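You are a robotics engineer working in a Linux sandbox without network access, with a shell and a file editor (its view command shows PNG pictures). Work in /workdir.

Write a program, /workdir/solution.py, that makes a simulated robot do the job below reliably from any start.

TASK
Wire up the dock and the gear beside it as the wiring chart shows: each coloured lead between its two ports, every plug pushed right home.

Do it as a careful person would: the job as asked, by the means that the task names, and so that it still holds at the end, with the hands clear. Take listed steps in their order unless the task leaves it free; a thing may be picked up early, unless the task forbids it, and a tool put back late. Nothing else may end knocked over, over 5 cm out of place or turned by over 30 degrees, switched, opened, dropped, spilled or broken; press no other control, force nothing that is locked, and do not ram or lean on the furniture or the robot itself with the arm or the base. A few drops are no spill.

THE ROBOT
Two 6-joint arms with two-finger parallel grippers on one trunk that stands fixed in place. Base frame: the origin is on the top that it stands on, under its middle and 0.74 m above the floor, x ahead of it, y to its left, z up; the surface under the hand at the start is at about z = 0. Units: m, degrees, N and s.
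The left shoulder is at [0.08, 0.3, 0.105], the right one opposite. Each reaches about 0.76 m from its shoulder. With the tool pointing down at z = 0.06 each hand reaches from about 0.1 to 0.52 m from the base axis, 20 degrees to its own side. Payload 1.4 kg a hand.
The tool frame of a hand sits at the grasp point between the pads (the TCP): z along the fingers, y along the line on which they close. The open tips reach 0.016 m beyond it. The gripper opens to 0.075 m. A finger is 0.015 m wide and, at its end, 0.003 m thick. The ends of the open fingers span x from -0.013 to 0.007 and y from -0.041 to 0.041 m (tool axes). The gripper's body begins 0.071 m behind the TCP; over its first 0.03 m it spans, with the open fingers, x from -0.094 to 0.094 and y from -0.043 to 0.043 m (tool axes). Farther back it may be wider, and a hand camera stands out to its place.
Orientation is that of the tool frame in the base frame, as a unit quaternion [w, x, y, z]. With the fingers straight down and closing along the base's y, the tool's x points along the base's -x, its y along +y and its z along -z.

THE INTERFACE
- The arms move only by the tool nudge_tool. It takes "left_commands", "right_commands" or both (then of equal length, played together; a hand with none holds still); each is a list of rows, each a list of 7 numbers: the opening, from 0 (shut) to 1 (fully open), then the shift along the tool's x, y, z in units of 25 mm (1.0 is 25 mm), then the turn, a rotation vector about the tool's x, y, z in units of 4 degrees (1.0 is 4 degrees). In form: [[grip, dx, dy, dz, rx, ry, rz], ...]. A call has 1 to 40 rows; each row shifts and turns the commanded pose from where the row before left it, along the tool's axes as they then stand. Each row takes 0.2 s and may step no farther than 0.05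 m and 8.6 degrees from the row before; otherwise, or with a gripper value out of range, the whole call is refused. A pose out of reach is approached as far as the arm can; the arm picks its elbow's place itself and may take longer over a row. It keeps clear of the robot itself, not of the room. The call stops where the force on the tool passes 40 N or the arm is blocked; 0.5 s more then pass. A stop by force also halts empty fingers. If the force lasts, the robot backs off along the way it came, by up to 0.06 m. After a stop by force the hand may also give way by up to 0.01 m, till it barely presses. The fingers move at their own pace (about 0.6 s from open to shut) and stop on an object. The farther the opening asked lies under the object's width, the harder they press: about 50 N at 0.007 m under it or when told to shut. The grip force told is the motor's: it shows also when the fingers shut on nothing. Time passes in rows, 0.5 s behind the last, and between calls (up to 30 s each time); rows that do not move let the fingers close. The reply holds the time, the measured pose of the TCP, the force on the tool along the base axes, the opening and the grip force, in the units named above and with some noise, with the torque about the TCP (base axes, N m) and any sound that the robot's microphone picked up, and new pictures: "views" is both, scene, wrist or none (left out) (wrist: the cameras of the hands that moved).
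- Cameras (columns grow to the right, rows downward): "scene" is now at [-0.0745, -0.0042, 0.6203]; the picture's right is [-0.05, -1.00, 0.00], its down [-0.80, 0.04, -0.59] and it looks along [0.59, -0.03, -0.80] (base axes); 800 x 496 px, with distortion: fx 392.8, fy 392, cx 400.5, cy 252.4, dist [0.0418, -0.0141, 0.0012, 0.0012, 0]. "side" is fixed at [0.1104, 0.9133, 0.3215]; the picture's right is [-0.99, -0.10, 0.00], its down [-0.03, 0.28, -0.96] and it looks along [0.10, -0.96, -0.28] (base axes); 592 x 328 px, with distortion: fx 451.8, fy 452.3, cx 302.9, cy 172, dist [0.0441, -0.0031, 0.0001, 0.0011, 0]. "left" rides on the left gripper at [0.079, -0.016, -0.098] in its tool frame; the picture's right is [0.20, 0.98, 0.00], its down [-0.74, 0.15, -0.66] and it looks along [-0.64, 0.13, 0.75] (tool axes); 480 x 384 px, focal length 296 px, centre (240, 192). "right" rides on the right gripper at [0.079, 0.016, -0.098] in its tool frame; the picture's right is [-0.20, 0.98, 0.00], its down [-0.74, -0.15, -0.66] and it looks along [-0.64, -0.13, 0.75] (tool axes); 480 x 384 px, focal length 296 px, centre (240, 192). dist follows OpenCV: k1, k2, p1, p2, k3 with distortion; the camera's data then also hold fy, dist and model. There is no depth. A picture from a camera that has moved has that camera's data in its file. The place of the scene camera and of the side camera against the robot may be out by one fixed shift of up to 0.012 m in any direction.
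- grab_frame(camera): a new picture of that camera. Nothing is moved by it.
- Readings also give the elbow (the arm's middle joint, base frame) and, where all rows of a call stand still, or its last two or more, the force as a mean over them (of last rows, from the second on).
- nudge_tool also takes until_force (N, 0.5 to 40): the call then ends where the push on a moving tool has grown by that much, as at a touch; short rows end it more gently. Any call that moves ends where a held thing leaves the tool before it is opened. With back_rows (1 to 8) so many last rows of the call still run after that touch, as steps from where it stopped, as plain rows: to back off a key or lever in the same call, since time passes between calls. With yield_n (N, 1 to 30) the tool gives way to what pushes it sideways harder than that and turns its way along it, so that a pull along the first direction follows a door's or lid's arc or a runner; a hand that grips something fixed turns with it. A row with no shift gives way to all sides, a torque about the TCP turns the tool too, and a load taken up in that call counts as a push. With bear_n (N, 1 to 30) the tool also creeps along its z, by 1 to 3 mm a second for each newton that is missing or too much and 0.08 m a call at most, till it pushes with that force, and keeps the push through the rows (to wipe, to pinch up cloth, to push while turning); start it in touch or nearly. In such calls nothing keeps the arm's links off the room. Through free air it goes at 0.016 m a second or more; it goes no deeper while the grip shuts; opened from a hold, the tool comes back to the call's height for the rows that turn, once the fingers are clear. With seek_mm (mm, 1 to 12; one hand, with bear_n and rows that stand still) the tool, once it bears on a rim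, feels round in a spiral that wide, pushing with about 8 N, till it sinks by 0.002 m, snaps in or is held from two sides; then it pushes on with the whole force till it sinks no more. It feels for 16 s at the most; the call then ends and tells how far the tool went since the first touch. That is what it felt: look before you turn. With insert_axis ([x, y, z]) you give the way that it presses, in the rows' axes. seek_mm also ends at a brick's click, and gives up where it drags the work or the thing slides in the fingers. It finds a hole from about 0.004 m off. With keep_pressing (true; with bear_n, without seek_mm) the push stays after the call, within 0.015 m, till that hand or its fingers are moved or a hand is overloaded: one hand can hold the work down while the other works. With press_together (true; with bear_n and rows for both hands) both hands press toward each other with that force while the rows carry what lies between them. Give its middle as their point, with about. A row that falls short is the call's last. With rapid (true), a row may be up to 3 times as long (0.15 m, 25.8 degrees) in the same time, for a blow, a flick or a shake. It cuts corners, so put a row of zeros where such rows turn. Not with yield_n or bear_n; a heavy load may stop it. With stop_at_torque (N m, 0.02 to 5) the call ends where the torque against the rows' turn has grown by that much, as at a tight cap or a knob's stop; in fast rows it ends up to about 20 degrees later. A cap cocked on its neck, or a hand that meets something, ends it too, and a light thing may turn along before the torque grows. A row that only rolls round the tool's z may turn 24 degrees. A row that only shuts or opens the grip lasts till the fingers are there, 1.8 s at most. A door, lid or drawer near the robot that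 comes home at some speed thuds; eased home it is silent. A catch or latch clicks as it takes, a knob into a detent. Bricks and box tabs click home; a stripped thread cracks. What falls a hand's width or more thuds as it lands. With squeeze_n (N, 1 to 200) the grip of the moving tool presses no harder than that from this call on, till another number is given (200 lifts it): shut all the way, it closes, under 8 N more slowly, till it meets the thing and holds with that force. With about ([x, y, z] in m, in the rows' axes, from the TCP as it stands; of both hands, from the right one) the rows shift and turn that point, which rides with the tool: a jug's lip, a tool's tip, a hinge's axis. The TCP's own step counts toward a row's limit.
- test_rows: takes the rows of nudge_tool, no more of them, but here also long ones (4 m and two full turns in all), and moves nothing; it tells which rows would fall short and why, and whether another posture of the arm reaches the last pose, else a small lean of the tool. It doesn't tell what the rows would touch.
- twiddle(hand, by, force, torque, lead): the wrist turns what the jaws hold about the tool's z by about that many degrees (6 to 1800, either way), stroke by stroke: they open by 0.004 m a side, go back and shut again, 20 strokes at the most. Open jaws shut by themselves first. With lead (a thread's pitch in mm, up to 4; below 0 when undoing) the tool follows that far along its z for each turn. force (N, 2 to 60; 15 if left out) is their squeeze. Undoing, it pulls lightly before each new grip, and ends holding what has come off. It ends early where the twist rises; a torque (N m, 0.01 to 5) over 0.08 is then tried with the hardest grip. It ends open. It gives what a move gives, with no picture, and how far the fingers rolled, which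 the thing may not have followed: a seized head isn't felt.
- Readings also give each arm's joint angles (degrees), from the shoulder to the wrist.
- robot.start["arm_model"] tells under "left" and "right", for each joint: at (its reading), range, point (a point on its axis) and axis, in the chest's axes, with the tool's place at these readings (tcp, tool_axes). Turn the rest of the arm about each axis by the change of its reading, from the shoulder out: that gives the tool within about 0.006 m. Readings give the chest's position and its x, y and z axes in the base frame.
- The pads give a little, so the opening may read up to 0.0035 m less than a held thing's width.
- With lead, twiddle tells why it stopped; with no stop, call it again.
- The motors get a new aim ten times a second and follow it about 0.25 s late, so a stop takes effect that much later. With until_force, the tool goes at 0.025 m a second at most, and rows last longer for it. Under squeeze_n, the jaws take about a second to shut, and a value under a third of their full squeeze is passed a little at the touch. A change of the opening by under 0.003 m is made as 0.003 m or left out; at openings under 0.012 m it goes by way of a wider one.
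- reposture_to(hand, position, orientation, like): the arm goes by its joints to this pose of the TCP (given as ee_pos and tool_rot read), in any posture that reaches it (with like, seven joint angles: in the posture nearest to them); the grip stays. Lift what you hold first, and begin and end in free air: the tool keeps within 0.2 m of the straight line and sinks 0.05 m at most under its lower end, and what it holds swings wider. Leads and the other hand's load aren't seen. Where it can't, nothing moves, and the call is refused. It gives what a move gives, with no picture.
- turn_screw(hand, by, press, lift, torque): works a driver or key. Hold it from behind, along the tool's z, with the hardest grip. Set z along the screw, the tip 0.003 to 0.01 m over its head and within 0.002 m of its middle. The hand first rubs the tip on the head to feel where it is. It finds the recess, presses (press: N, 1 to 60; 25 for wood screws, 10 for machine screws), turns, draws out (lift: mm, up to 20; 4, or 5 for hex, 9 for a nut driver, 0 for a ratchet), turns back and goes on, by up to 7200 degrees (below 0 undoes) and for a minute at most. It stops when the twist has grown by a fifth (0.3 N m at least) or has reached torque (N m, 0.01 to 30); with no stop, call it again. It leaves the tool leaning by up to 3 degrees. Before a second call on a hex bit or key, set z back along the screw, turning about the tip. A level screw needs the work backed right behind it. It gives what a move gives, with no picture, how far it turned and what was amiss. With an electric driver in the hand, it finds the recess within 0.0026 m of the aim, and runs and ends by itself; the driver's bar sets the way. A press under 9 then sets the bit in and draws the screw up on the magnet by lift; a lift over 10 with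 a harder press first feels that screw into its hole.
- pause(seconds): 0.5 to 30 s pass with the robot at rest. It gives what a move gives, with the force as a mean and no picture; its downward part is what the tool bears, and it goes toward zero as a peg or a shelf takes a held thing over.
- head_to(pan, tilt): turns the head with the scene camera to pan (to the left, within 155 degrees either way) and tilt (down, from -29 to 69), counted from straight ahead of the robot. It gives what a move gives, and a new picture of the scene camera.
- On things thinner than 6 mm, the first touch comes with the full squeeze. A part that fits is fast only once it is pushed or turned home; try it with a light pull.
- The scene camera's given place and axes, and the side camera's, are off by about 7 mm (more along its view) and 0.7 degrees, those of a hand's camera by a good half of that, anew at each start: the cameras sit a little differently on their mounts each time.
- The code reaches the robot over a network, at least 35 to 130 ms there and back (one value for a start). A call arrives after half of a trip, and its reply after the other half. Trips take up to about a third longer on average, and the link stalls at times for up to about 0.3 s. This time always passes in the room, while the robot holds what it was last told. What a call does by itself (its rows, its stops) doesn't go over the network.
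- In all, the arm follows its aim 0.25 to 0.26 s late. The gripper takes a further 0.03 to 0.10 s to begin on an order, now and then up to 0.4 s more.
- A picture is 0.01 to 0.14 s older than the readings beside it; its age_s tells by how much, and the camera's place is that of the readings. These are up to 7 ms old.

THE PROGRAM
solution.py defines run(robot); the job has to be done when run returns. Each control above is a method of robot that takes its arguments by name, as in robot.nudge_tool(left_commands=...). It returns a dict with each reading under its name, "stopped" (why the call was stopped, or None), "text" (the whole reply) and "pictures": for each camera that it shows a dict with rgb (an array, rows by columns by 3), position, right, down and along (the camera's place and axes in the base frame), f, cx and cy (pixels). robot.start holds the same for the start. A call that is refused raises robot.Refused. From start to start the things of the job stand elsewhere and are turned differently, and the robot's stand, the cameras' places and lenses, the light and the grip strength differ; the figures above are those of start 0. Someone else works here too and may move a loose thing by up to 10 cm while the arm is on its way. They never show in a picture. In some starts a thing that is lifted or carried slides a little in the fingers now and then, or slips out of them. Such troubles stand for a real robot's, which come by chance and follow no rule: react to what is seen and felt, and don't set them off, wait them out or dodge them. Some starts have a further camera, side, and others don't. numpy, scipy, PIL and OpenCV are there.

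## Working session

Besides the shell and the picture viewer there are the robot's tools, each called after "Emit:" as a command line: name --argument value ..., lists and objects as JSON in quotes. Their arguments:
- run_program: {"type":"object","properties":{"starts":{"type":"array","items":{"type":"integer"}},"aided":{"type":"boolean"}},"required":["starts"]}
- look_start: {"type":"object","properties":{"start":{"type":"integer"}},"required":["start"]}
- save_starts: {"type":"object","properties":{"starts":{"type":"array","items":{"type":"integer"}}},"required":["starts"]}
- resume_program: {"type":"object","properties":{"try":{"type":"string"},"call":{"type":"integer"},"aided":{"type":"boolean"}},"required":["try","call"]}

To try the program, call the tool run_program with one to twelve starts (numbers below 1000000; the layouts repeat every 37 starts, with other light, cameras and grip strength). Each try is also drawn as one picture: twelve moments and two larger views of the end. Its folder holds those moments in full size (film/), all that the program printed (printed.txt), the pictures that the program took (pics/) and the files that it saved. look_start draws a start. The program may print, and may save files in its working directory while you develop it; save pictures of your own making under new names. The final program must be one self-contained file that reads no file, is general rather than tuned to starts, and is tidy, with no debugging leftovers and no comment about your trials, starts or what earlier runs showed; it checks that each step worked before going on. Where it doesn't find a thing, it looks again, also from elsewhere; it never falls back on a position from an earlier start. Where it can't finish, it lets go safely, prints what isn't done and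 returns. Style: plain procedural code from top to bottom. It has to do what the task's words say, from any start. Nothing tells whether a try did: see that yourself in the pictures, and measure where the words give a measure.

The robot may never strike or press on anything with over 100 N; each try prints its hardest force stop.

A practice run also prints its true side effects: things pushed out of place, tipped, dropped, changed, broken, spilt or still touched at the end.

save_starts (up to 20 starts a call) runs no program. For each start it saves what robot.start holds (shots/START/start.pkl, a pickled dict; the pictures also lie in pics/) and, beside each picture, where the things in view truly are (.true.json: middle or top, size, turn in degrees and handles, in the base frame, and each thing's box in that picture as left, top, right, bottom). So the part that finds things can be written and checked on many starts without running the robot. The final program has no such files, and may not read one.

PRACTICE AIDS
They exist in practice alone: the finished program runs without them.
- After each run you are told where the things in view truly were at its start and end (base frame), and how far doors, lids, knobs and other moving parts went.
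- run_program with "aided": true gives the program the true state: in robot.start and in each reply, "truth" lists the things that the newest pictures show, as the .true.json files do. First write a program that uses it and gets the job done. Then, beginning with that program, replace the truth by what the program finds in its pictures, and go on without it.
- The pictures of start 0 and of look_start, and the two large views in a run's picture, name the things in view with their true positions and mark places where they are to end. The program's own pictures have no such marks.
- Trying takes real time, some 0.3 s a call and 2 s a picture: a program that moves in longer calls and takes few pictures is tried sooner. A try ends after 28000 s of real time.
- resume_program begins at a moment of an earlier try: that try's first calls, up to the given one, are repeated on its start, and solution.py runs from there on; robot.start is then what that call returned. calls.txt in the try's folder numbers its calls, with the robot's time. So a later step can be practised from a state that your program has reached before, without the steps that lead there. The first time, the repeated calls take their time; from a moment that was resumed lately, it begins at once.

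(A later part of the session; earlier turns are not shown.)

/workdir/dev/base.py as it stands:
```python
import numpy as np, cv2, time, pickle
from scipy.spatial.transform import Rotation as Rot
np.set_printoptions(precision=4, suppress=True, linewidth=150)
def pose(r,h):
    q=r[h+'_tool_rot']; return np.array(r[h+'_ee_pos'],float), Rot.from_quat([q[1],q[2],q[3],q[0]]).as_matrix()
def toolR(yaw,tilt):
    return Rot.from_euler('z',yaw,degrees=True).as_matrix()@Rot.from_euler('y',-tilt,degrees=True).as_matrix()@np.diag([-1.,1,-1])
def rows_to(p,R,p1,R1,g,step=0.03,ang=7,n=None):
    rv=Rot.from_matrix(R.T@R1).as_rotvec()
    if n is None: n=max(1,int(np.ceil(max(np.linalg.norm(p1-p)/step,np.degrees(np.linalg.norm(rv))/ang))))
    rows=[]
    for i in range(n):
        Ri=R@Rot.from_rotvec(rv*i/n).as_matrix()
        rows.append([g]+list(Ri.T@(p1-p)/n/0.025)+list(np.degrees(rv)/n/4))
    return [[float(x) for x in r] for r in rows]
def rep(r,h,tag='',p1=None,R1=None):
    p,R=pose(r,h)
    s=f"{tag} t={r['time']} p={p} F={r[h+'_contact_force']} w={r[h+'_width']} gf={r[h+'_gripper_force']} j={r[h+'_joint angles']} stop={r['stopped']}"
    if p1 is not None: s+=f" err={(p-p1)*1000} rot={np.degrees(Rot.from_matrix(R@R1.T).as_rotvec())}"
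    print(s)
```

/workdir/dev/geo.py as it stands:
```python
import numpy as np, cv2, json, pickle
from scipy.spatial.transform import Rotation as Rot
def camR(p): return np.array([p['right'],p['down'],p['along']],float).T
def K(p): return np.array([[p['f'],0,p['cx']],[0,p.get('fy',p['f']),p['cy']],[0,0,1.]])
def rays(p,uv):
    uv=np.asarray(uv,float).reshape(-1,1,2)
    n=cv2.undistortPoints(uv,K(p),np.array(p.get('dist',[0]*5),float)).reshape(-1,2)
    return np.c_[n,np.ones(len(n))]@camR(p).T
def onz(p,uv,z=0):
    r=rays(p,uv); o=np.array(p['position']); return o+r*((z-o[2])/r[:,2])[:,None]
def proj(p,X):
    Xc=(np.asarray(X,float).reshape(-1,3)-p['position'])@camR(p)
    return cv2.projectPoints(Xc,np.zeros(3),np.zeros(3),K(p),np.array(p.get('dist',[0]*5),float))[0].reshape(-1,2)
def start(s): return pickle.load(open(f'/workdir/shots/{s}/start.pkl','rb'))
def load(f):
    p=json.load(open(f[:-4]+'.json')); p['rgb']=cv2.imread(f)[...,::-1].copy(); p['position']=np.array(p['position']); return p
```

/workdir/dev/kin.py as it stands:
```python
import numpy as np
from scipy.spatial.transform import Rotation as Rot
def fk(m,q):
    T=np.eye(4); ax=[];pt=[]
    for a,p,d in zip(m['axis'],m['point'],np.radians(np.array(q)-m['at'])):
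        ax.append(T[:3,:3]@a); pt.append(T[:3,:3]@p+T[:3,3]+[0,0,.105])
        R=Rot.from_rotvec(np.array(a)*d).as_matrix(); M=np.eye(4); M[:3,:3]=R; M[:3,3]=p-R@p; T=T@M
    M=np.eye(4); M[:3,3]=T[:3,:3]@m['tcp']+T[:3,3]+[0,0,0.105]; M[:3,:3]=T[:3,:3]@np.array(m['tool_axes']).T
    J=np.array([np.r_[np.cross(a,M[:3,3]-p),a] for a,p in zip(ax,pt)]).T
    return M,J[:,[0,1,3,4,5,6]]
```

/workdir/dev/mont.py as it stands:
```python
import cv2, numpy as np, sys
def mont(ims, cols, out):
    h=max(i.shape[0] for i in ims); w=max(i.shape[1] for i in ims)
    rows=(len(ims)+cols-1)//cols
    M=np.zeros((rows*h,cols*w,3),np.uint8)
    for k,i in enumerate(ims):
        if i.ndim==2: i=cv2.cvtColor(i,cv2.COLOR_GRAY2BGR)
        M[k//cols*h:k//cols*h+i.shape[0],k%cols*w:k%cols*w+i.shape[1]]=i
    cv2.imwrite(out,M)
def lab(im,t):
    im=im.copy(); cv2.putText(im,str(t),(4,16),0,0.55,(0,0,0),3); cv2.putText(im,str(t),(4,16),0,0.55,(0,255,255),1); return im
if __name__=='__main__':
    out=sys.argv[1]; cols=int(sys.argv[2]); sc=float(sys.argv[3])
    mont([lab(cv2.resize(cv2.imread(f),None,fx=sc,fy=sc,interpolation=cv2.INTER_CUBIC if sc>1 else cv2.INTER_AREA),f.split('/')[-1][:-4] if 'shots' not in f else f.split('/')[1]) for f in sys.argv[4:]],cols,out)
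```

View /workdir/start0/pics/000_scene.png

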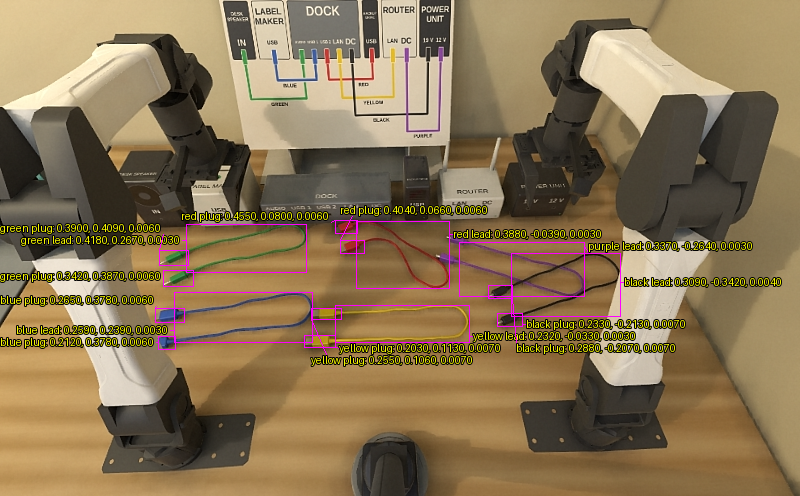

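```bash
cd /workdir; sed -n '/^def run/,$p' solution.py; ls shots/0 shots/0/pics; cat shots/0/pics/000_scene.true.json | python3 -c "
import json,sys
d=json.load(sys.stdin)
print(type(d))
for t in (d if isinstance(d,list) else d.get('things',d)): print(t)
" | head -30; python3 - <<'E'
import pickle
s=pickle.load(open('/workdir/shots/0/start.pkl','rb'))
print(s.keys())
print(s['arm_model']['left'])
E
```

```text
def run(robot):
    init(robot); h='left'
    go(h,[-.14,.2,.12],toolR(0,10))
    for y,name in ((.33,'speaker'),(.21,'label'),(.025,'dock')):
        for tilt in (0,20,30,40,48):
            go(h,[-.13,y-.03,.08],toolR(0,20),views='wrist'); n=see(h)
            go(h,[-.125+tilt*.001,y,.035],toolR(0,tilt),g=.16)
            go(h,[0,y,.035],toolR(0,tilt),g=.16,step=.004,hold=0,until_force=14,views='wrist'); show(h,f'{name} {tilt} {n}')
            T=true(h); go(h,T[:3,3]-[.04,0,0],T[:3,:3],g=.16)
    for tilt in (0,30,45,52,60):
        go(h,[-.13,.1,.08],toolR(0,20),views='wrist'); n=see(h)
        go(h,[-.14,.08,.06],toolR(0,tilt),g=.16)
        go(h,[-.14,.08,0],toolR(0,tilt),g=.16,step=.003,hold=0,until_force=10,views='wrist'); show(h,f'table {tilt} {n}')
        T=true(h); go(h,T[:3,3]+[0,0,.03],T[:3,:3],g=.16)
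    done()
shots/0:
pics
start.pkl

shots/0/pics:
000_left.json
000_left.png
000_left.true.json
000_right.json
000_right.png
000_right.true.json
000_scene.json
000_scene.png
000_scene.true.json
000_side.json
000_side.png
000_side.true.json
<class 'dict'>
{'name': 'green lead', 'centre': [0.418, 0.267, 0.003], 'corners': [[0.355, 0.367, 0.006], [0.418, 0.166, 0.002], [0.464, 0.185, 0.002], [0.403, 0.389, 0.006]], 'top_z': 0.006, 'box': [186, 224, 306, 272]}
{'name': 'green plug', 'centre': [0.342, 0.387, 0.006], 'size': [0.012, 0.012, 0.052], 'yaw': 33.0, 'tilt': 90, 'foot_top_z': [0.0, 0.012], 'box': [163, 270, 193, 286]}
{'name': 'green plug', 'centre': [0.39, 0.409, 0.006], 'size': [0.012, 0.012, 0.052], 'yaw': 33.0, 'tilt': 90, 'foot_top_z': [0.0, 0.012], 'box': [159, 250, 188, 265]}
{'name': 'blue lead', 'centre': [0.259, 0.239, 0.003], 'corners': [[0.216, 0.357, 0.006], [0.248, 0.144, 0.002], [0.294, 0.147, 0.002], [0.268, 0.357, 0.006]], 'top_z': 0.006, 'box': [174, 292, 312, 342]}
{'name': 'blue plug', 'centre': [0.212, 0.378, 0.006], 'size': [0.018, 0.012, 0.047], 'yaw': 9.0, 'tilt': 90, 'foot_top_z': [0.0, 0.012], 'box': [158, 336, 175, 349]}
{'name': 'blue plug', 'centre': [0.265, 0.378, 0.006], 'size': [0.018, 0.012, 0.047], 'yaw': 9.0, 'tilt': 90, 'foot_top_z': [0.0, 0.012], 'box': [155, 308, 184, 322]}
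{'name': 'red lead', 'centre': [0.388, -0.039, 0.003], 'corners': [[0.305, -0.094, 0.002], [0.329, -0.117, 0.002], [0.468, 0.047, 0.006], [0.464, 0.06, 0.006]], 'top_z': 0.006, 'box': [356, 221, 449, 288]}
{'name': 'red plug', 'centre': [0.404, 0.066, 0.006], 'size': [0.018, 0.012, 0.047], 'yaw': 24.0, 'tilt': 90, 'foot_top_z': [0.0, 0.012], 'box': [340, 240, 364, 253]}
{'name': 'red plug', 'centre': [0.455, 0.08, 0.006], 'size': [0.018, 0.012, 0.047], 'yaw': 24.0, 'tilt': 90, 'foot_top_z': [0.0, 0.012], 'box': [335, 220, 357, 233]}
{'name': 'yellow lead', 'centre': [0.232, -0.033, 0.003], 'corners': [[0.203, 0.089, 0.007], [0.212, -0.129, 0.002], [0.257, -0.132, 0.002], [0.256, 0.083, 0.007]], 'top_z': 0.007, 'box': [335, 305, 469, 342]}
{'name': 'yellow plug', 'centre': [0.203, 0.113, 0.007], 'size': [0.016, 0.014, 0.051], 'yaw': 1.0, 'tilt': 90, 'foot_top_z': [0.0, 0.014], 'box': [304, 335, 335, 347]}
{'name': 'yellow plug', 'centre': [0.255, 0.106, 0.007], 'size': [0.016, 0.014, 0.051], 'yaw': 1.0, 'tilt': 90, 'foot_top_z': [0.0, 0.014], 'box': [311, 308, 341, 319]}
{'name': 'black lead', 'centre': [0.309, -0.342, 0.004], 'corners': [[0.239, -0.234, 0.007], [0.319, -0.44, 0.002], [0.366, -0.42, 0.002], [0.297, -0.227, 0.007]], 'top_z': 0.007, 'box': [511, 253, 620, 316]}
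{'name': 'black plug', 'centre': [0.233, -0.213, 0.007], 'size': [0.013, 0.013, 0.048], 'yaw': 18.0, 'tilt': 90, 'foot_top_z': [0.0, 0.013], 'box': [497, 313, 522, 326]}
{'name': 'black plug', 'centre': [0.288, -0.207, 0.007], 'size': [0.013, 0.013, 0.048], 'yaw': 24.0, 'tilt': 89, 'foot_top_z': [0.0, 0.013], 'box': [488, 285, 512, 298]}
{'name': 'purple lead', 'centre': [0.337, -0.264, 0.003], 'corners': [[0.283, -0.349, 0.002], [0.321, -0.365, 0.002], [0.404, -0.166, 0.007], [0.358, -0.14, 0.007]], 'top_z': 0.007, 'box': [459, 242, 584, 296]}
dict_keys(['stopped', 'text', 'time', 'left_ee_pos', 'left_tool_rot', 'left_contact_force', 'left_moment', 'left_width', 'left_gripper_force', 'left_joint angles', 'left_elbow', 'right_ee_pos', 'right_tool_rot', 'right_contact_force', 'right_moment', 'right_width', 'right_gripper_force', 'right_joint angles', 'right_elbow', 'chest position', 'chest axes', 'head pan, tilt', 'pictures', 'arm_model'])
{'at': [0.29, 24.66, 0.0, 75.26, 79.55, 89.47, 0.8], 'range': [[-148.0, 173.0], [-88.0, 118.0], [0.0, 0.0], [2.0, 175.0], [-88.0, 88.0], [2.0, 178.0], [-118.0, 118.0]], 'point': [[0.06, 0.3, -0.0409], [0.08, 0.2999, 0.0], [0.08, 0.2999, 0.0], [0.1901, 0.2993, 0.24], [0.4418, 0.298, 0.2569], [0.482, 0.2979, 0.1833], [0.4428, 0.2977, 0.1476]], 'axis': [[0.0, 0.0, -1.0], [0.0051, 1.0, 0.0], [0.0, 0.0, 0.0], [0.0051, 1.0, 0.0], [0.0051, 1.0, 0.0], [0.9999, -0.0051, 0.0094], [-0.0093, 0.0093, 0.9999]], 'slides': [False, False, False, False, False, False, False], 'tcp': [0.4001, 0.2961, 0.0162], 'tool_axes': [[-0.9999, -0.0089, -0.0093], [-0.0088, 0.9999, -0.0094], [0.0093, -0.0093, -0.9999]]}
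```

```bash
cd /workdir; cat dev/cal2.py; ls runs/007_start0 runs/007_start0/pics | head -40; tail -5 runs/007_start0/printed.txt
```

```text
from geo import *
from base import pose
from rowloc import *
from kin import *
import glob
np.set_printoptions(precision=2,suppress=True,linewidth=160)
ROW=np.eye(4); ROW[:3,3]=[0.47,0.117,0]
data=[]
for d in ('005','006','007'):
    log=pickle.load(open(f'../runs/{d}_start0/log.pkl','rb'))
    for f in sorted(glob.glob(f'../runs/{d}_start0/pics/*t.png')):
        p=load(f); h='left' if 'left' in f else 'right'
        rr=[r for r in log if h in r['pictures'] and np.allclose(r['pictures'][h]['position'],p['position'],atol=6e-5)]
        if not rr: continue
        r=rr[0]
        if abs(r[h+'_contact_force'][2])>5 or (r['stopped'] and d!='007') or 'out of' in r['text'] or f[-13:-10] in ('100','101'): continue
        o=locate(p,np.linalg.inv(ROW)@camT(p))
        if o is None or len(o[1])<6: continue
        M,J=fk(log[0]['arm_model'][h],r[h+'_joint angles']); P,R=pose(r,h); M[:3,3]=P; M[:3,:3]=R
        data.append((h,f,p,M,J,o,r[h+'_joint angles'],log[0]['arm_model'][h]))
print(len(data),sum(d[0]=='left' for d in data))
def tau(m,q):
    out=np.zeros(6)
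    T=np.eye(4); ax=[];pt=[]
    for a,p,d in zip(m['axis'],m['point'],np.radians(np.array(q)-m['at'])):
        ax.append(T[:3,:3]@a); pt.append(T[:3,:3]@p+T[:3,3])
        R=Rot.from_rotvec(np.array(a)*d).as_matrix(); M=np.eye(4); M[:3,:3]=R; M[:3,3]=p-R@p; T=T@M
    z=T[:3,:3]@np.array(m['tool_axes'])[2]
    ms=[(1,1.2,(pt[1]+pt[3])/2),(3,1.0,(pt[3]+pt[4])/2),(4,.45,(pt[4]+pt[5])/2),(5,.4,pt[6]),(6,.6,pt[6]+z*.05)]
    return np.array([sum(ax[j]@np.cross(c-pt[j],[0,0,-9.8*w]) for k,w,c in ms if k>=j) for j in (0,1,3,4,5,6)])
TA=[tau(d[7],d[6]) for d in data]
def pred(x,i,sag):
    h,f,p,M,J,o=data[i][:6]; k=3+12*(h=='right')
    e=J@(x[k:k+6]+(x[27:33]*TA[i] if sag else 0)); T=moved(M,e)@moved(np.eye(4),x[k+6:k+12])@np.linalg.inv(M)@camT(p)
    return np.linalg.inv(moved(ROW,[x[0],x[1],0,0,0,x[2]]))@T

def res(x,sag):
    out=[]
    for i,d in enumerate(data):
        X=np.array([MARKS[j][0]+(MARKS[j][3]>=0)*np.array([x[33],0,x[34]]) for j in d[5][1]]); out.append((project(d[2],pred(x,i,sag),X)-d[5][2]).ravel()/np.sqrt(len(X)))
    s=np.r_[.02,.02,.05,[.04]*6,[.004]*3,[.007]*3,[.04]*6,[.004]*3,[.007]*3,[.005]*6,.01,.01]
    return np.concatenate(out+[x/s*.5])
# free-pose fit of label depth
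def fitfree(dx,dz):
    tot=0; Ts=[]
    for d in data:
        X=np.array([MARKS[j][0]+(MARKS[j][3]>=0)*np.array([dx,0,dz]) for j in d[5][1]])
        r=least_squares(lambda y:np.r_[(project(d[2],moved(d[5][0],y),X)-d[5][2]).ravel(),y*1],np.zeros(6),x_scale=.01); tot+=r.cost; Ts.append(moved(d[5][0],r.x))
    return tot,Ts
for sag in (0,1):
    r=least_squares(res,np.zeros(35),x_scale=.01,args=(sag,)); x=r.x
    print('cost',r.cost,'row',x[:2]*1000,np.degrees(x[2]),'label',x[33:]*1000); 
    for k in (3,15): print(np.degrees(x[k:k+6]),x[k+6:k+9]*1000,np.degrees(x[k+9:k+12]))
    print('sag deg/Nm',np.degrees(x[27:33]))
    for dx,dz in ((x[33],x[34]),(.0006,0),(-.0006,0)):
        tot,Ts=fitfree(dx,dz); E=[]
        for i,d in enumerate(data):
            A=pred(x,i,sag); B=Ts[i]; c=np.linalg.inv(camT(d[2]))@d[3]
            E.append(np.r_[((B@c)[:3,3]-(A@c)[:3,3])*1000,np.degrees(Rot.from_matrix(B[:3,:3]@A[:3,:3].T).as_rotvec())])
        E=np.array(E); print('%.1f'%tot,'mean',E.mean(0),'sd',E.std(0))
runs/007_start0:
calls.txt
film
film.png
log.pkl
pics
printed.txt
solution.py

runs/007_start0/pics:
000_left.json
000_left.png
000_right.json
000_right.png
000_scene.json
000_scene.png
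000_side.json
000_side.png
002_left.json
002_left.png
005_left.json
005_left.png
007_left.json
007_left.png
010_left.json
010_left.png
013_left.json
013_left.png
015_left.json
015_left.png
018_left.json
018_left.png
020_left.json
020_left.png
023_left.json
023_left.png
026_left.json
026_left.png
029_left.json
029_left.png
table 45 16 t 167.9 p [-142.6   83.1   11.8] tilt 44.4 roll 0.9 yaw -0.2 F [-3.2, 0.3, 2.2] w 0.0119 0.0
   >> stopped in row 18 (left hand): the force on the tool changed by as much as was asked; the commanded pose now lies on the row's line, as far along as the tool got
table 52 15 t 177.5 p [-142.6   82.    11.7] tilt 51.0 roll 0.5 yaw -0.7 F [0.0, -3.8, 4.1] w 0.0119 0.0
   >> stopped in row 13 (left hand): the force on the tool changed by as much as was asked; the commanded pose now lies on the row's line, as far along as the tool got
table 60 16 t 186.5 p [-141.2   75.9   25.9] tilt 59.5 roll -0.8 yaw -0.8 F [1.4, 0.3, 8.6] w 0.0115 0.1
```

```bash
cd /workdir; cat shots/*/pics/*.true.json | tr '{' '\n' | grep -o '"name": "[^"]*"' | sort | uniq -c; cat shots/0/pics/000_left.true.json | head -c 1500; echo; cat shots/0/pics/000_left.json; cat runs/007_start0/calls.txt | head -5
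```

```text
    148 "name": "black lead"
    280 "name": "black plug"
    148 "name": "blue lead"
    284 "name": "blue plug"
    148 "name": "green lead"
    296 "name": "green plug"
    148 "name": "purple lead"
     28 "name": "purple plug"
    148 "name": "red lead"
    296 "name": "red plug"
    148 "name": "yellow lead"
    296 "name": "yellow plug"
{"time_s": 0.0, "things": [{"name": "green lead", "centre": [0.418, 0.267, 0.003], "corners": [[0.355, 0.367, 0.006], [0.418, 0.166, 0.002], [0.464, 0.185, 0.002], [0.403, 0.389, 0.006]], "top_z": 0.006, "box": [59, 31, 358, 146]}, {"name": "green plug", "centre": [0.342, 0.387, 0.006], "size": [0.012, 0.012, 0.052], "yaw": 33.0, "tilt": 90, "foot_top_z": [0.0, 0.012], "box": [352, 0, 435, 39]}, {"name": "green plug", "centre": [0.39, 0.409, 0.006], "size": [0.012, 0.012, 0.052], "yaw": 33.0, "tilt": 90, "foot_top_z": [0.0, 0.012], "box": [355, 77, 431, 111]}, {"name": "blue lead", "centre": [0.259, 0.239, 0.003], "corners": [[0.216, 0.357, 0.006], [0.248, 0.144, 0.002], [0.294, 0.147, 0.002], [0.268, 0.357, 0.006]], "top_z": 0.006}, {"name": "blue plug", "centre": [0.212, 0.378, 0.006], "size": [0.018, 0.012, 0.047], "yaw": 9.0, "tilt": 90, "foot_top_z": [0.0, 0.012]}, {"name": "blue plug", "centre": [0.265, 0.378, 0.006], "size": [0.018, 0.012, 0.047], "yaw": 9.0, "tilt": 90, "foot_top_z": [0.0, 0.012]}, {"name": "red lead", "centre": [0.388, -0.039, 0.003], "corners": [[0.305, -0.094, 0.002], [0.329, -0.117, 0.002], [0.468, 0.047, 0.006], [0.464, 0.06, 0.006]], "top_z": 0.006}, {"name": "red plug", "centre": [0.404, 0.066, 0.006], "size": [0.018, 0.012, 0.047], "yaw": 24.0, "tilt": 90, "foot_top_z": [0.0, 0.012]}, {"name": "red plug", "centre": [0.455, 0.08, 0.006], "size": [0.018, 0.012, 0.047], "yaw": 24.0, "tilt":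 90, "foot_top_z": [0.0, 0.012]}, {"name": "yellow lead",
{"position": [0.3207, 0.2793, 0.219], "right": [-0.2107, 0.9775, -0.0109], "down": [0.7318, 0.1651, 0.6613], "along": [0.6482, 0.1313, -0.75], "f": 296.1, "cx": 240.0, "cy": 192.0, "age_s": 0.105}1 1.6 s nudge_tool
2 3.4 s nudge_tool
3 5.1 s nudge_tool
4 8.6 s nudge_tool
5 10.0 s nudge_tool
```

```bash
cd /workdir; python3 dev/mont.py v/a.png 3 0.9 runs/007_start0/pics/010_left.png runs/007_start0/pics/018_left.png shots/3/pics/000_right.png 2>&1; ls runs/004_start0/pics | head -50; sed -n '/^def run/,$p' runs/004_start0/solution.py
```

```text
000_left.json
000_left.png
000_right.json
000_right.png
000_scene.json
000_scene.png
000_side.json
000_side.png
001_left.json
001_left.png
002_left.json
002_left.png
003_left.json
003_left.png
004_left.json
004_left.png
006_left.json
006_left.png
007_left.json
007_left.png
008_left.json
008_left.png
008_scene.json
008_scene.png
009_left.json
009_left.png
010_left.json
010_left.png
010_scene.json
010_scene.png
011_left.json
011_left.png
011_scene.json
011_scene.png
012_left.json
012_left.png
012_scene.json
012_scene.png
013_right.json
013_right.png
014_right.json
014_right.png
015_right.json
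015_right.png
016_right.json
016_right.png
018_right.json
018_right.png
018_scene.json
018_scene.png
def run(robot):
    r=robot.start
    log=[r]
    cmd={h:pose(r,h) for h in ('left','right')}
    def go(h,p1,R1,g=1,views='wrist',**kw):
        p1=np.array(p1,float)
        t=time.time()
        r=robot.nudge_tool(**{h+'_commands':rows_to(*cmd[h],p1,R1,g),'views':views},**kw)
        cmd[h]=(p1,R1); rep(r,h,h+' %.1fs'%(time.time()-t),p1,R1); log.append(r); return r
    r=go('left',[0.36,0.3,0.12],toolR(0,0))
    print(r['text'])
    for y in (0.44,0.32,0.2,0.1):
        go('left',[0.41,y,0.05],toolR(0,20))
    go('left',[0.41,0.1,0.05],toolR(0,0))
    go('left',[0.41,0.1,0.05],toolR(0,30),views='both')
    go('left',[0.3,0.35,0.12],toolR(0,10))
    go('left',[0.265,0.378,0.04],toolR(99,20),g=0.5,views='both')
    go('left',[0.265,0.378,0.04],toolR(99,0),g=0.5,views='both')
    go('left',[0.265,0.378,0.1],toolR(0,0),g=0.0,views='both')
    for y in (-0.33,-0.18,-0.06,0.05):
        go('right',[0.41,y,0.05],toolR(0,20))
    go('right',[0.203,0.113,0.04],toolR(91,10),views='both')
    r=robot.head_to(pan=0,tilt=30); log.append(r); print(r['text'])
    print(robot.test_rows(left_commands=[[1,0,0,30,0,0,0]]))
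    pickle.dump(log,open('log.pkl','wb'))
```

```bash
mkdir -p /workdir/src; cd /workdir/src; cat > a_head.py <<'E'
import numpy as np
import cv2
from scipy.optimize import least_squares

HANDS = ('left', 'right')
S = {}
E
cat > b_geom.py <<'E'


# ---------------------------------------------------------------- geometry

def rot(v):
    return cv2.Rodrigues(np.array(v, float))[0]


def turn_of(R):
    """Rotation vector of a rotation matrix."""
    v = np.array([R[2, 1] - R[1, 2], R[0, 2] - R[2, 0], R[1, 0] - R[0, 1]]) / 2
    s, c = np.linalg.norm(v), (np.trace(R) - 1) / 2
    return v * np.arctan2(s, c) / s if s > 1e-7 else cv2.Rodrigues(np.ascontiguousarray(R))[0].ravel()


def frame(p=(0, 0, 0), R=np.eye(3)):
    T = np.eye(4)
    T[:3, :3], T[:3, 3] = R, p
    return T


def inv(T):
    return frame(-T[:3, :3].T @ T[:3, 3], T[:3, :3].T)


def apply(T, points):
    return np.asarray(points) @ T[:3, :3].T + T[:3, 3]


def moved(T, x):
    """T shifted by x[:3] and turned about its own origin by x[3:], both in the outer frame."""
    return frame(T[:3, 3] + x[:3], rot(x[3:6]) @ T[:3, :3])


def shifted(T, dx=0., dy=0., dz=0.):
    return frame(T[:3, 3] + [dx, dy, dz], T[:3, :3])


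def gap(A, B):
    """The shift and turn that take A to B."""
    return np.r_[B[:3, 3] - A[:3, 3], turn_of(B[:3, :3] @ A[:3, :3].T)]


def about(axis, degrees):
    return rot(np.eye(3)[axis] * np.radians(degrees))


def tool_rot(yaw, tilt):
    """Fingers down, leaning forward by tilt, with forward turned to the heading yaw."""
    return about(2, yaw) @ about(1, -tilt) @ np.diag([-1., 1, -1])


def heading(v):
    return np.degrees(np.arctan2(v[1], v[0]))


def wrap(degrees):
    return (degrees + 180) % 360 - 180


def pose_read(reply, hand):
    w, *v = reply[hand + '_tool_rot']
    n = np.linalg.norm(v)
    return frame(reply[hand + '_ee_pos'], rot(np.array(v) / max(n, 1e-9) * 2 * np.arctan2(n, w)))


def camera_read(pic):
    u, _, v = np.linalg.svd(np.array([pic['right'], pic['down'], pic['along']], float).T)
    return frame(pic['position'], u @ v)


def project(pic, C, points):
    c = (np.reshape(points, (-1, 3)) - C[:3, 3]) @ C[:3, :3]
    n = c[:, :2] / np.maximum(c[:, 2:], 1e-3)
    if 'dist' in pic:
        k1, k2, p1, p2, k3 = pic['dist']
        n = np.clip(n, -1.6, 1.6)
        x, y = n.T
        r = x * x + y * y
        k = 1 + r * (k1 + r * (k2 + r * k3))
        n = np.c_[x * k + 2 * p1 * x * y + p2 * (r + 2 * x * x), y * k + p1 * (r + 2 * y * y) + 2 * p2 * x * y]
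    return n * [pic['f'], pic.get('fy', pic['f'])] + [pic['cx'] - .5, pic['cy'] - .5]
E
cat > c_arm.py <<'E'


# ---------------------------------------------------------------- the arms' model
# The world frame stands on the desk under the dock's USB 2 port: x into the devices, y to the left.
# S['cal'] holds where that frame lies, and for each hand the errors of its joints and of its camera's mount.

JOINTS = [0, 1, 3, 4, 5, 6]
CAL_SPREAD = np.r_[.03, .03, .06, ([.04] * 6 + [.004] * 3 + [.008] * 3) * 2]


def joints_read(reply, hand):
    return np.radians(reply[hand + '_joint angles'])[JOINTS]


def load_arm(start, hand):
    m = start['arm_model'][hand]
    chest = frame(start['chest position'], np.array(start['chest axes'], float).T)
    axes = np.array(m['axis'], float)[JOINTS] @ chest[:3, :3].T
    u, _, v = np.linalg.svd(np.array(m['tool_axes'], float).T)
    return dict(at=np.radians(m['at'])[JOINTS], range=np.radians(m['range'])[JOINTS], axes=axes / np.linalg.norm(axes, axis=1)[:, None],
                points=apply(chest, np.array(m['point'], float)[JOINTS]), tool=chest @ frame(m['tcp'], u @ v))


def forward(hand, q):
    """The tool's pose in the base frame, the joints' axes and a point on each."""
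    arm = S['arm'][hand]
    R, p, axes, points = np.eye(3), np.zeros(3), np.empty((6, 3)), np.empty((6, 3))
    for i, angle in enumerate(q - arm['at']):
        axes[i], points[i] = R @ arm['axes'][i], R @ arm['points'][i] + p
        R = R @ rot(arm['axes'][i] * angle)
        p = points[i] - R @ arm['points'][i]
    return frame(p, R) @ arm['tool'], axes, points


def cal_part(hand, cal=None):
    cal = S['cal'] if cal is None else cal
    k = 3 + 12 * HANDS.index(hand)
    return cal[k:k + 6], moved(np.eye(4), cal[k + 6:k + 12])


def world_from_base(cal=None):
    cal = S['cal'] if cal is None else cal
    return inv(frame([cal[0], cal[1], 0], rot([0, 0, cal[2]])))


def tool_at(hand, q, cal=None):
    """Where the tool truly is, in the world frame, when the joints read q."""
    return world_from_base(cal) @ forward(hand, q + cal_part(hand, cal)[0])[0]


def joints_for(hand, T, q=None, margin=3.):
    """The joint readings that put the tool truly at T, or None where the arm can't reach it."""
    arm, errors = S['arm'][hand], cal_part(hand)[0]
    goal = inv(world_from_base()) @ T
    if q is None:
        bearing = heading(goal[:3, 3] - .16 * goal[:3, 2] - .04 * goal[:3, 0] - arm['points'][0])
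        local = about(2, -bearing) @ goal[:3, :3]
        q = np.radians([-bearing, 30, 70, 70, 90, wrap(heading(local[:, 1]) - 90)])
    for _ in range(30):
        at, axes, points = forward(hand, q + errors)
        miss = gap(at, goal)
        if np.abs(miss).max() < 2e-5:
            low, high = arm['range'].T + np.radians([[margin], [-margin]])
            return q if np.all((q > low) & (q < high)) else None
        J = np.c_[np.cross(axes, at[:3, 3] - points), axes].T
        step = np.linalg.solve(J.T @ J + 1e-5 * np.eye(6), J.T @ miss)
        q = q + step / max(1, np.abs(step).max() / .5)
    return None


def exact_joints(reply, hand):
    """The joint readings, refined by the finer reading of the tool's pose."""
    q = joints_read(reply, hand)
    at, axes, points = forward(hand, q)
    J = np.c_[np.cross(axes, at[:3, 3] - points), axes].T * np.c_[[5, 5, 5, 1, 1, 1]]
    return q + np.linalg.solve(J.T @ J + 1e-3 * np.eye(6), J.T @ (gap(at, pose_read(reply, hand)) * [5, 5, 5, 1, 1, 1]))
E
cd /workdir; python3 - <<'E'
import pickle,glob,numpy as np
exec(open('src/a_head.py').read()+open('src/b_geom.py').read()+open('src/c_arm.py').read())
np.set_printoptions(precision=4,suppress=True,linewidth=150)
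log=pickle.load(open('runs/007_start0/log.pkl','rb'))
S['arm']={h:load_arm(log[0],h) for h in HANDS}; S['cal']=np.zeros(27)
for r in log[:40]:
    if 'left' in r['pictures']:
        q=exact_joints(r,'left'); T=forward('left',q)[0]
        print(np.degrees(q-joints_read(r,'left')), gap(T,pose_read(r,'left'))*1000, (inv(T)@camera_read(r['pictures']['left']))[:3,3], np.degrees(turn_of((inv(T)@camera_read(r['pictures']['left']))[:3,:3])),r['left_tool_rot'])
import time
t=time.time()
for yaw in range(-120,150,30):
    print(yaw,[ (None if (q:=joints_for('left',frame([.3,.3,.015],tool_rot(yaw,tl)))) is None else np.degrees(q).round()) for tl in (0,40)])
print(time.time()-t)
E
```

```text
[ 0.0286  0.11   -0.2437  0.1782  0.0467 -0.0108] [ 0.0025  0.0001  0.0016  0.0009  0.0116 -0.    ] [ 0.0788 -0.0171 -0.0983] [-34.2962 -28.0275  74.67  ] [0.004, -0.004, 1.0, -0.004]
[-0.0277  0.1412 -0.1223  0.0558  0.0405  0.0817] [ 0.0008  0.0001  0.0009 -0.0022  0.0055  0.0013] [ 0.0787 -0.0167 -0.0983] [-34.3526 -28.0373  74.8315] [0.168, -0.009, 0.986, 0.001]
[-0.009   0.0797 -0.0763  0.059   0.0212  0.0116] [ 0.0007  0.0003  0.0003 -0.0013  0.0041  0.0007] [ 0.0784 -0.017  -0.0985] [-34.3745 -27.9756  74.7613] [-0.055, -0.01, 0.998, -0.009]
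[-0.0116  0.0122 -0.0052 -0.0115 -0.0252  0.1042] [ 0.0001 -0.0002 -0.0001 -0.     -0.0003  0.0018] [ 0.0782 -0.0167 -0.0984] [-34.2975 -27.9734  74.8412] [0.177, 0.001, 0.984, 0.002]
[-0.0481  0.0474 -0.0368  0.0732 -0.0758 -0.0553] [ 0.0001  0.0005 -0.     -0.0022  0.0037 -0.0025] [ 0.0781 -0.0169 -0.0981] [-34.3322 -27.8973  74.7128] [0.164, -0.006, 0.986, -0.003]
[-0.0046  0.0894 -0.096   0.0295 -0.0069  0.0457] [ 0.0005  0.0001  0.0005 -0.0016  0.0033  0.0004] [ 0.0785 -0.0168 -0.0985] [-34.3226 -27.9414  74.8108] [0.183, 0.008, 0.983, -0.001]
[ 0.062   0.0009  0.0704 -0.0245  0.0549  0.0325] [ 0.0003 -0.0005 -0.0004  0.0012 -0.0011  0.0017] [ 0.0782 -0.0168 -0.0986] [-34.2537 -28.0175  74.7035] [0.254, 0.004, 0.967, -0.004]
[ 0.0238  0.0511 -0.1105  0.1019  0.0379 -0.04  ] [ 0.0005  0.0003  0.0005 -0.0012  0.0048 -0.0006] [ 0.0785 -0.0168 -0.0983] [-34.3489 -27.9915  74.7295] [0.187, 0.004, 0.982, 0.001]
[ 0.0159  0.0707 -0.0146  0.0061  0.1261  0.026 ] [ 0.0007  0.     -0.0003  0.0004  0.0022  0.0025] [ 0.0784 -0.0167 -0.0982] [-34.2551 -27.978   74.7245] [0.351, 0.006, 0.936, 0.001]
[-0.0477  0.0445 -0.0678 -0.0093 -0.0657  0.0914] [ 0.0003 -0.0002 -0.     -0.0018  0.0008  0.0016] [ 0.0781 -0.0169 -0.0984] [-34.3028 -27.9458  74.8473] [0.179, 0.001, 0.984, 0.001]
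[ 0.0224  0.0055 -0.039  -0.05    0.1294  0.0573] [ 0.0004 -0.0001 -0.0006  0.0033  0.0023  0.0022] [ 0.078  -0.0169 -0.0983] [-34.1714 -28.0539  74.757 ] [0.404, -0.001, 0.915, 0.0]
[ 0.0648 -0.0189 -0.0562  0.0803  0.0569  0.0007] [ 0.0003 -0.0003  0.0003  0.0019  0.0027  0.0005] [ 0.0783 -0.0169 -0.098 ] [-34.271  -27.9717  74.7294] [0.184, 0.001, 0.983, 0.0]
[ 0.0583  0.0764 -0.1242  0.0511 -0.0031 -0.0403] [ 0.001   0.0004  0.0005 -0.0004  0.0046 -0.0008] [ 0.0787 -0.0169 -0.0984] [-34.2832 -27.9031  74.7309] [-0.053, -0.035, 0.998, -0.005]
[ 0.0651 -0.0241  0.075  -0.105   0.0996  0.1992] [-0.0003 -0.0007 -0.0007  0.006  -0.0005  0.0041] [ 0.0779 -0.0164 -0.0985] [-34.157  -27.9754  74.8218] [0.182, -0.028, 0.983, -0.003]
[ 0.0052  0.0454 -0.04   -0.0212 -0.0299  0.0824] [ 0.0003 -0.0001 -0.     -0.0002  0.0006  0.0014] [ 0.0784 -0.0167 -0.0983] [-34.2682 -27.9525  74.7814] [0.167, -0.035, 0.985, 0.001]
[ 0.0328 -0.0236  0.0312 -0.0739 -0.0644  0.0084] [ 0.0001  0.     -0.0005 -0.0008 -0.0027  0.0004] [ 0.078  -0.0168 -0.0986] [-34.2995 -27.8485  74.7152] [0.189, -0.025, 0.982, -0.004]
[ 0.0206  0.0508 -0.019   0.0308 -0.0467 -0.0357] [ 0.0004  0.0001 -0.     -0.0005  0.002  -0.0013] [ 0.078  -0.0169 -0.098 ] [-34.3875 -27.9595  74.7184] [0.256, -0.033, 0.966, 0.0]
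[ 0.0438  0.0688 -0.1497  0.0223  0.0286 -0.0238] [ 0.0008  0.0004  0.0004  0.0014  0.0042 -0.0005] [ 0.0787 -0.0169 -0.0985] [-34.2499 -27.954   74.7168] [0.194, -0.026, 0.981, -0.005]
[-0.0184 -0.0366  0.0846 -0.1036 -0.0203  0.029 ] [-0.0002  0.     -0.0005 -0.0004 -0.005   0.0005] [ 0.0779 -0.0169 -0.0984] [-34.2549 -27.8483  74.732 ] [0.35, -0.032, 0.936, 0.003]
[-0.0341  0.0369 -0.038   0.0233 -0.0078  0.0215] [ 0.0002 -0.      0.0002 -0.0003  0.0017  0.0002] [ 0.0782 -0.017  -0.0981] [-34.2635 -27.9626  74.7313] [0.189, -0.027, 0.982, -0.006]
-120 [array([  10.,   -5.,  136.,   50.,   90., -110.]), None]
-90 [array([ 10.,  -0., 131.,  49.,  90., -80.]), array([ -17.,    6.,  127.,   60.,   52., -112.])]
-60 [array([  8.,   4., 126.,  50.,  90., -52.]), array([-17.,  -9., 142.,  37.,  51., -74.])]
-30 [array([  5.,   7., 123.,  50.,  90., -25.]), array([-12., -23., 154.,  17.,  65., -34.])]
0 [array([  0.,   8., 122.,  50.,  90.,   0.]), array([  0., -29., 158.,  11.,  90.,   0.])]
30 [array([ -4.,   7., 123.,  50.,  90.,  26.]), array([ 12., -23., 154.,  17., 115.,  34.])]
60 [array([ -8.,   4., 126.,  50.,  90.,  52.]), array([ 17.,  -9., 142.,  37., 129.,  74.])]
90 [array([-10.,  -0., 131.,  49.,  90.,  80.]), array([ 17.,   6., 127.,  60., 128., 112.])]
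120 [array([-10.,  -5., 136.,  50.,  90., 110.]), None]
0.018137454986572266
```

```bash
cd /workdir; python3 - <<'E'
import cv2,numpy as np,sys
sys.path.insert(0,'dev')
from mont import *
ims=[]
for f in ['shots/0/pics/000_left.png','shots/5/pics/000_right.png','runs/004_start0/pics/010_left.png','runs/004_start0/pics/012_left.png']:
    ims.append(cv2.resize(cv2.imread(f)[::-1,::-1],None,fx=1.5,fy=1.5,interpolation=cv2.INTER_CUBIC))
mont(ims,2,'v/a.png')
E
```

```text
(no output)
```

View /workdir/v/a.png

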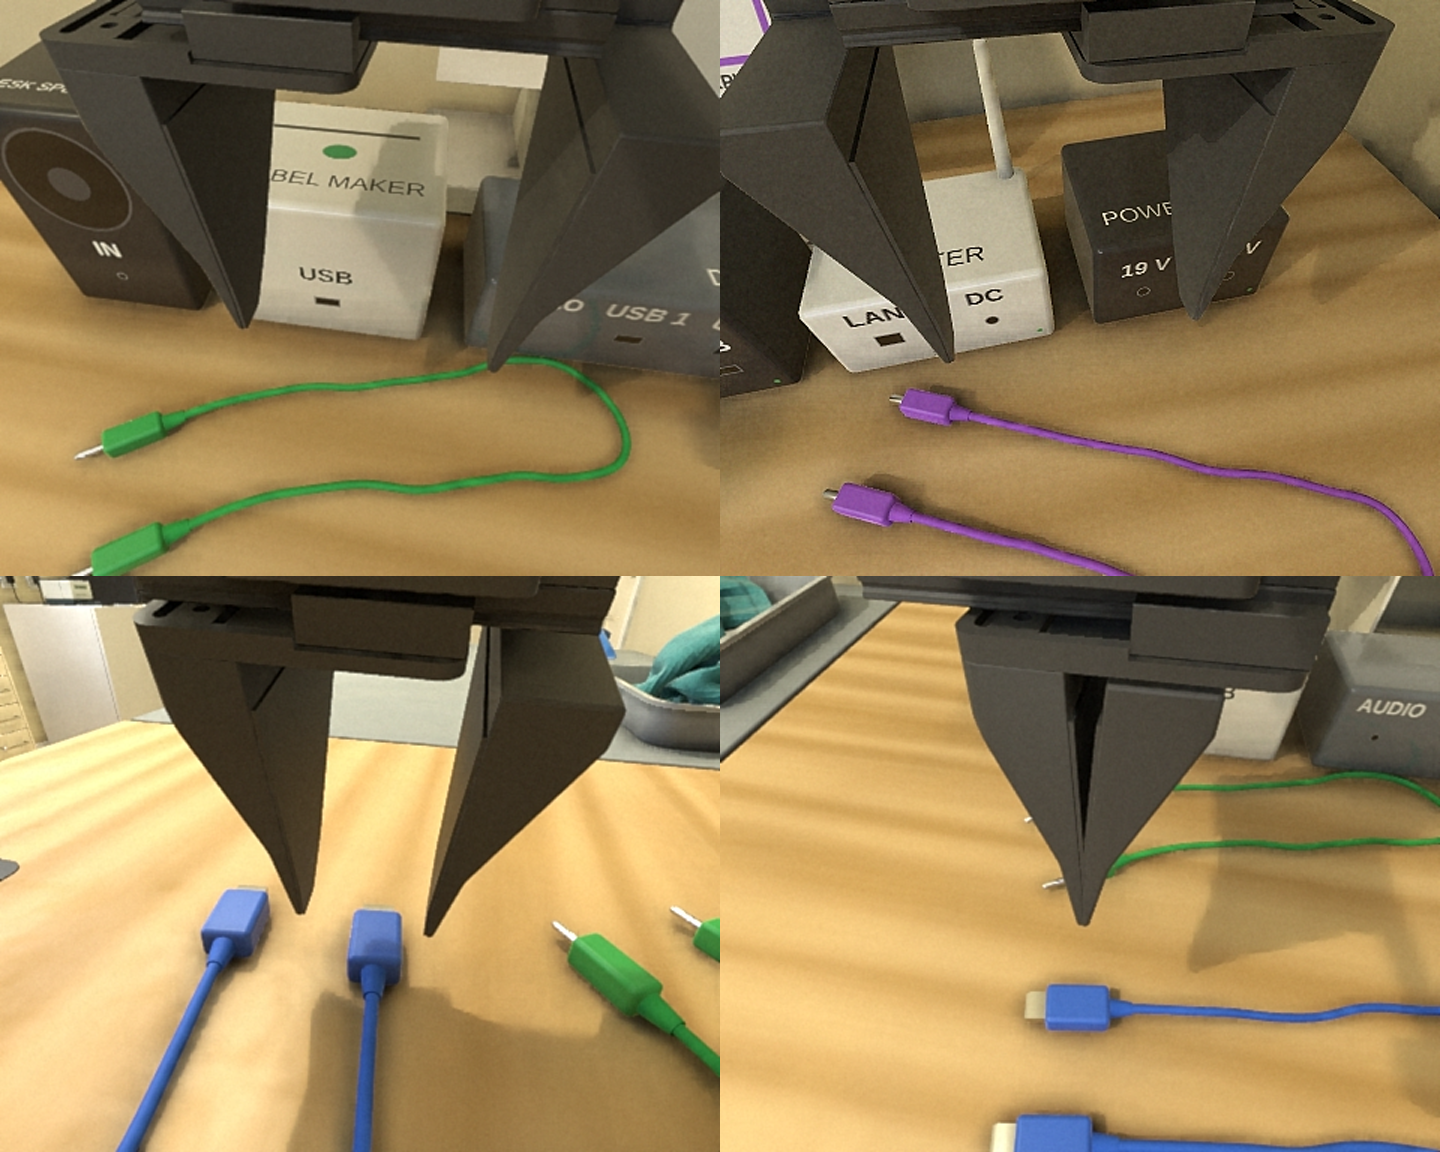

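```bash
cd /workdir; python3 - <<'E'
import cv2,numpy as np,sys,pickle
sys.path.insert(0,'dev')
from mont import *
exec(open('src/a_head.py').read()+open('src/b_geom.py').read()+open('src/c_arm.py').read())
ims=[]
for s in range(0,24):
    st=pickle.load(open(f'shots/{s}/start.pkl','rb'))
    for h in HANDS:
        p=st['pictures'][h]; M=inv(pose_read(st,h))@camera_read(p)
        uv=project(p,M,[[0,.039,.016],[0,-.039,.016]])
        if h=='right': uv=uv[::-1]
        for u,v in uv:
            c=p['rgb'][int(v)-25:int(v)+45,int(u)-35:int(u)+35,::-1][::-1,::-1]
            if h=='right': c=c[:,::-1]
            ims.append(cv2.resize(c,None,fx=1.7,fy=1.7))
    if s<3: print(p['f'],uv,st['left_width'])
mont(ims,12,'v/a.png')
E
```

```text
296.1 [[160.05038795 177.80423339]
 [323.13941298 149.77146264]] 0.0749
296.1 [[159.5101126 176.9562827]
 [322.7459539 149.0942043]] 0.075
296.1 [[159.30300818 176.38450941]
 [324.84670983 148.30490245]] 0.0751
```

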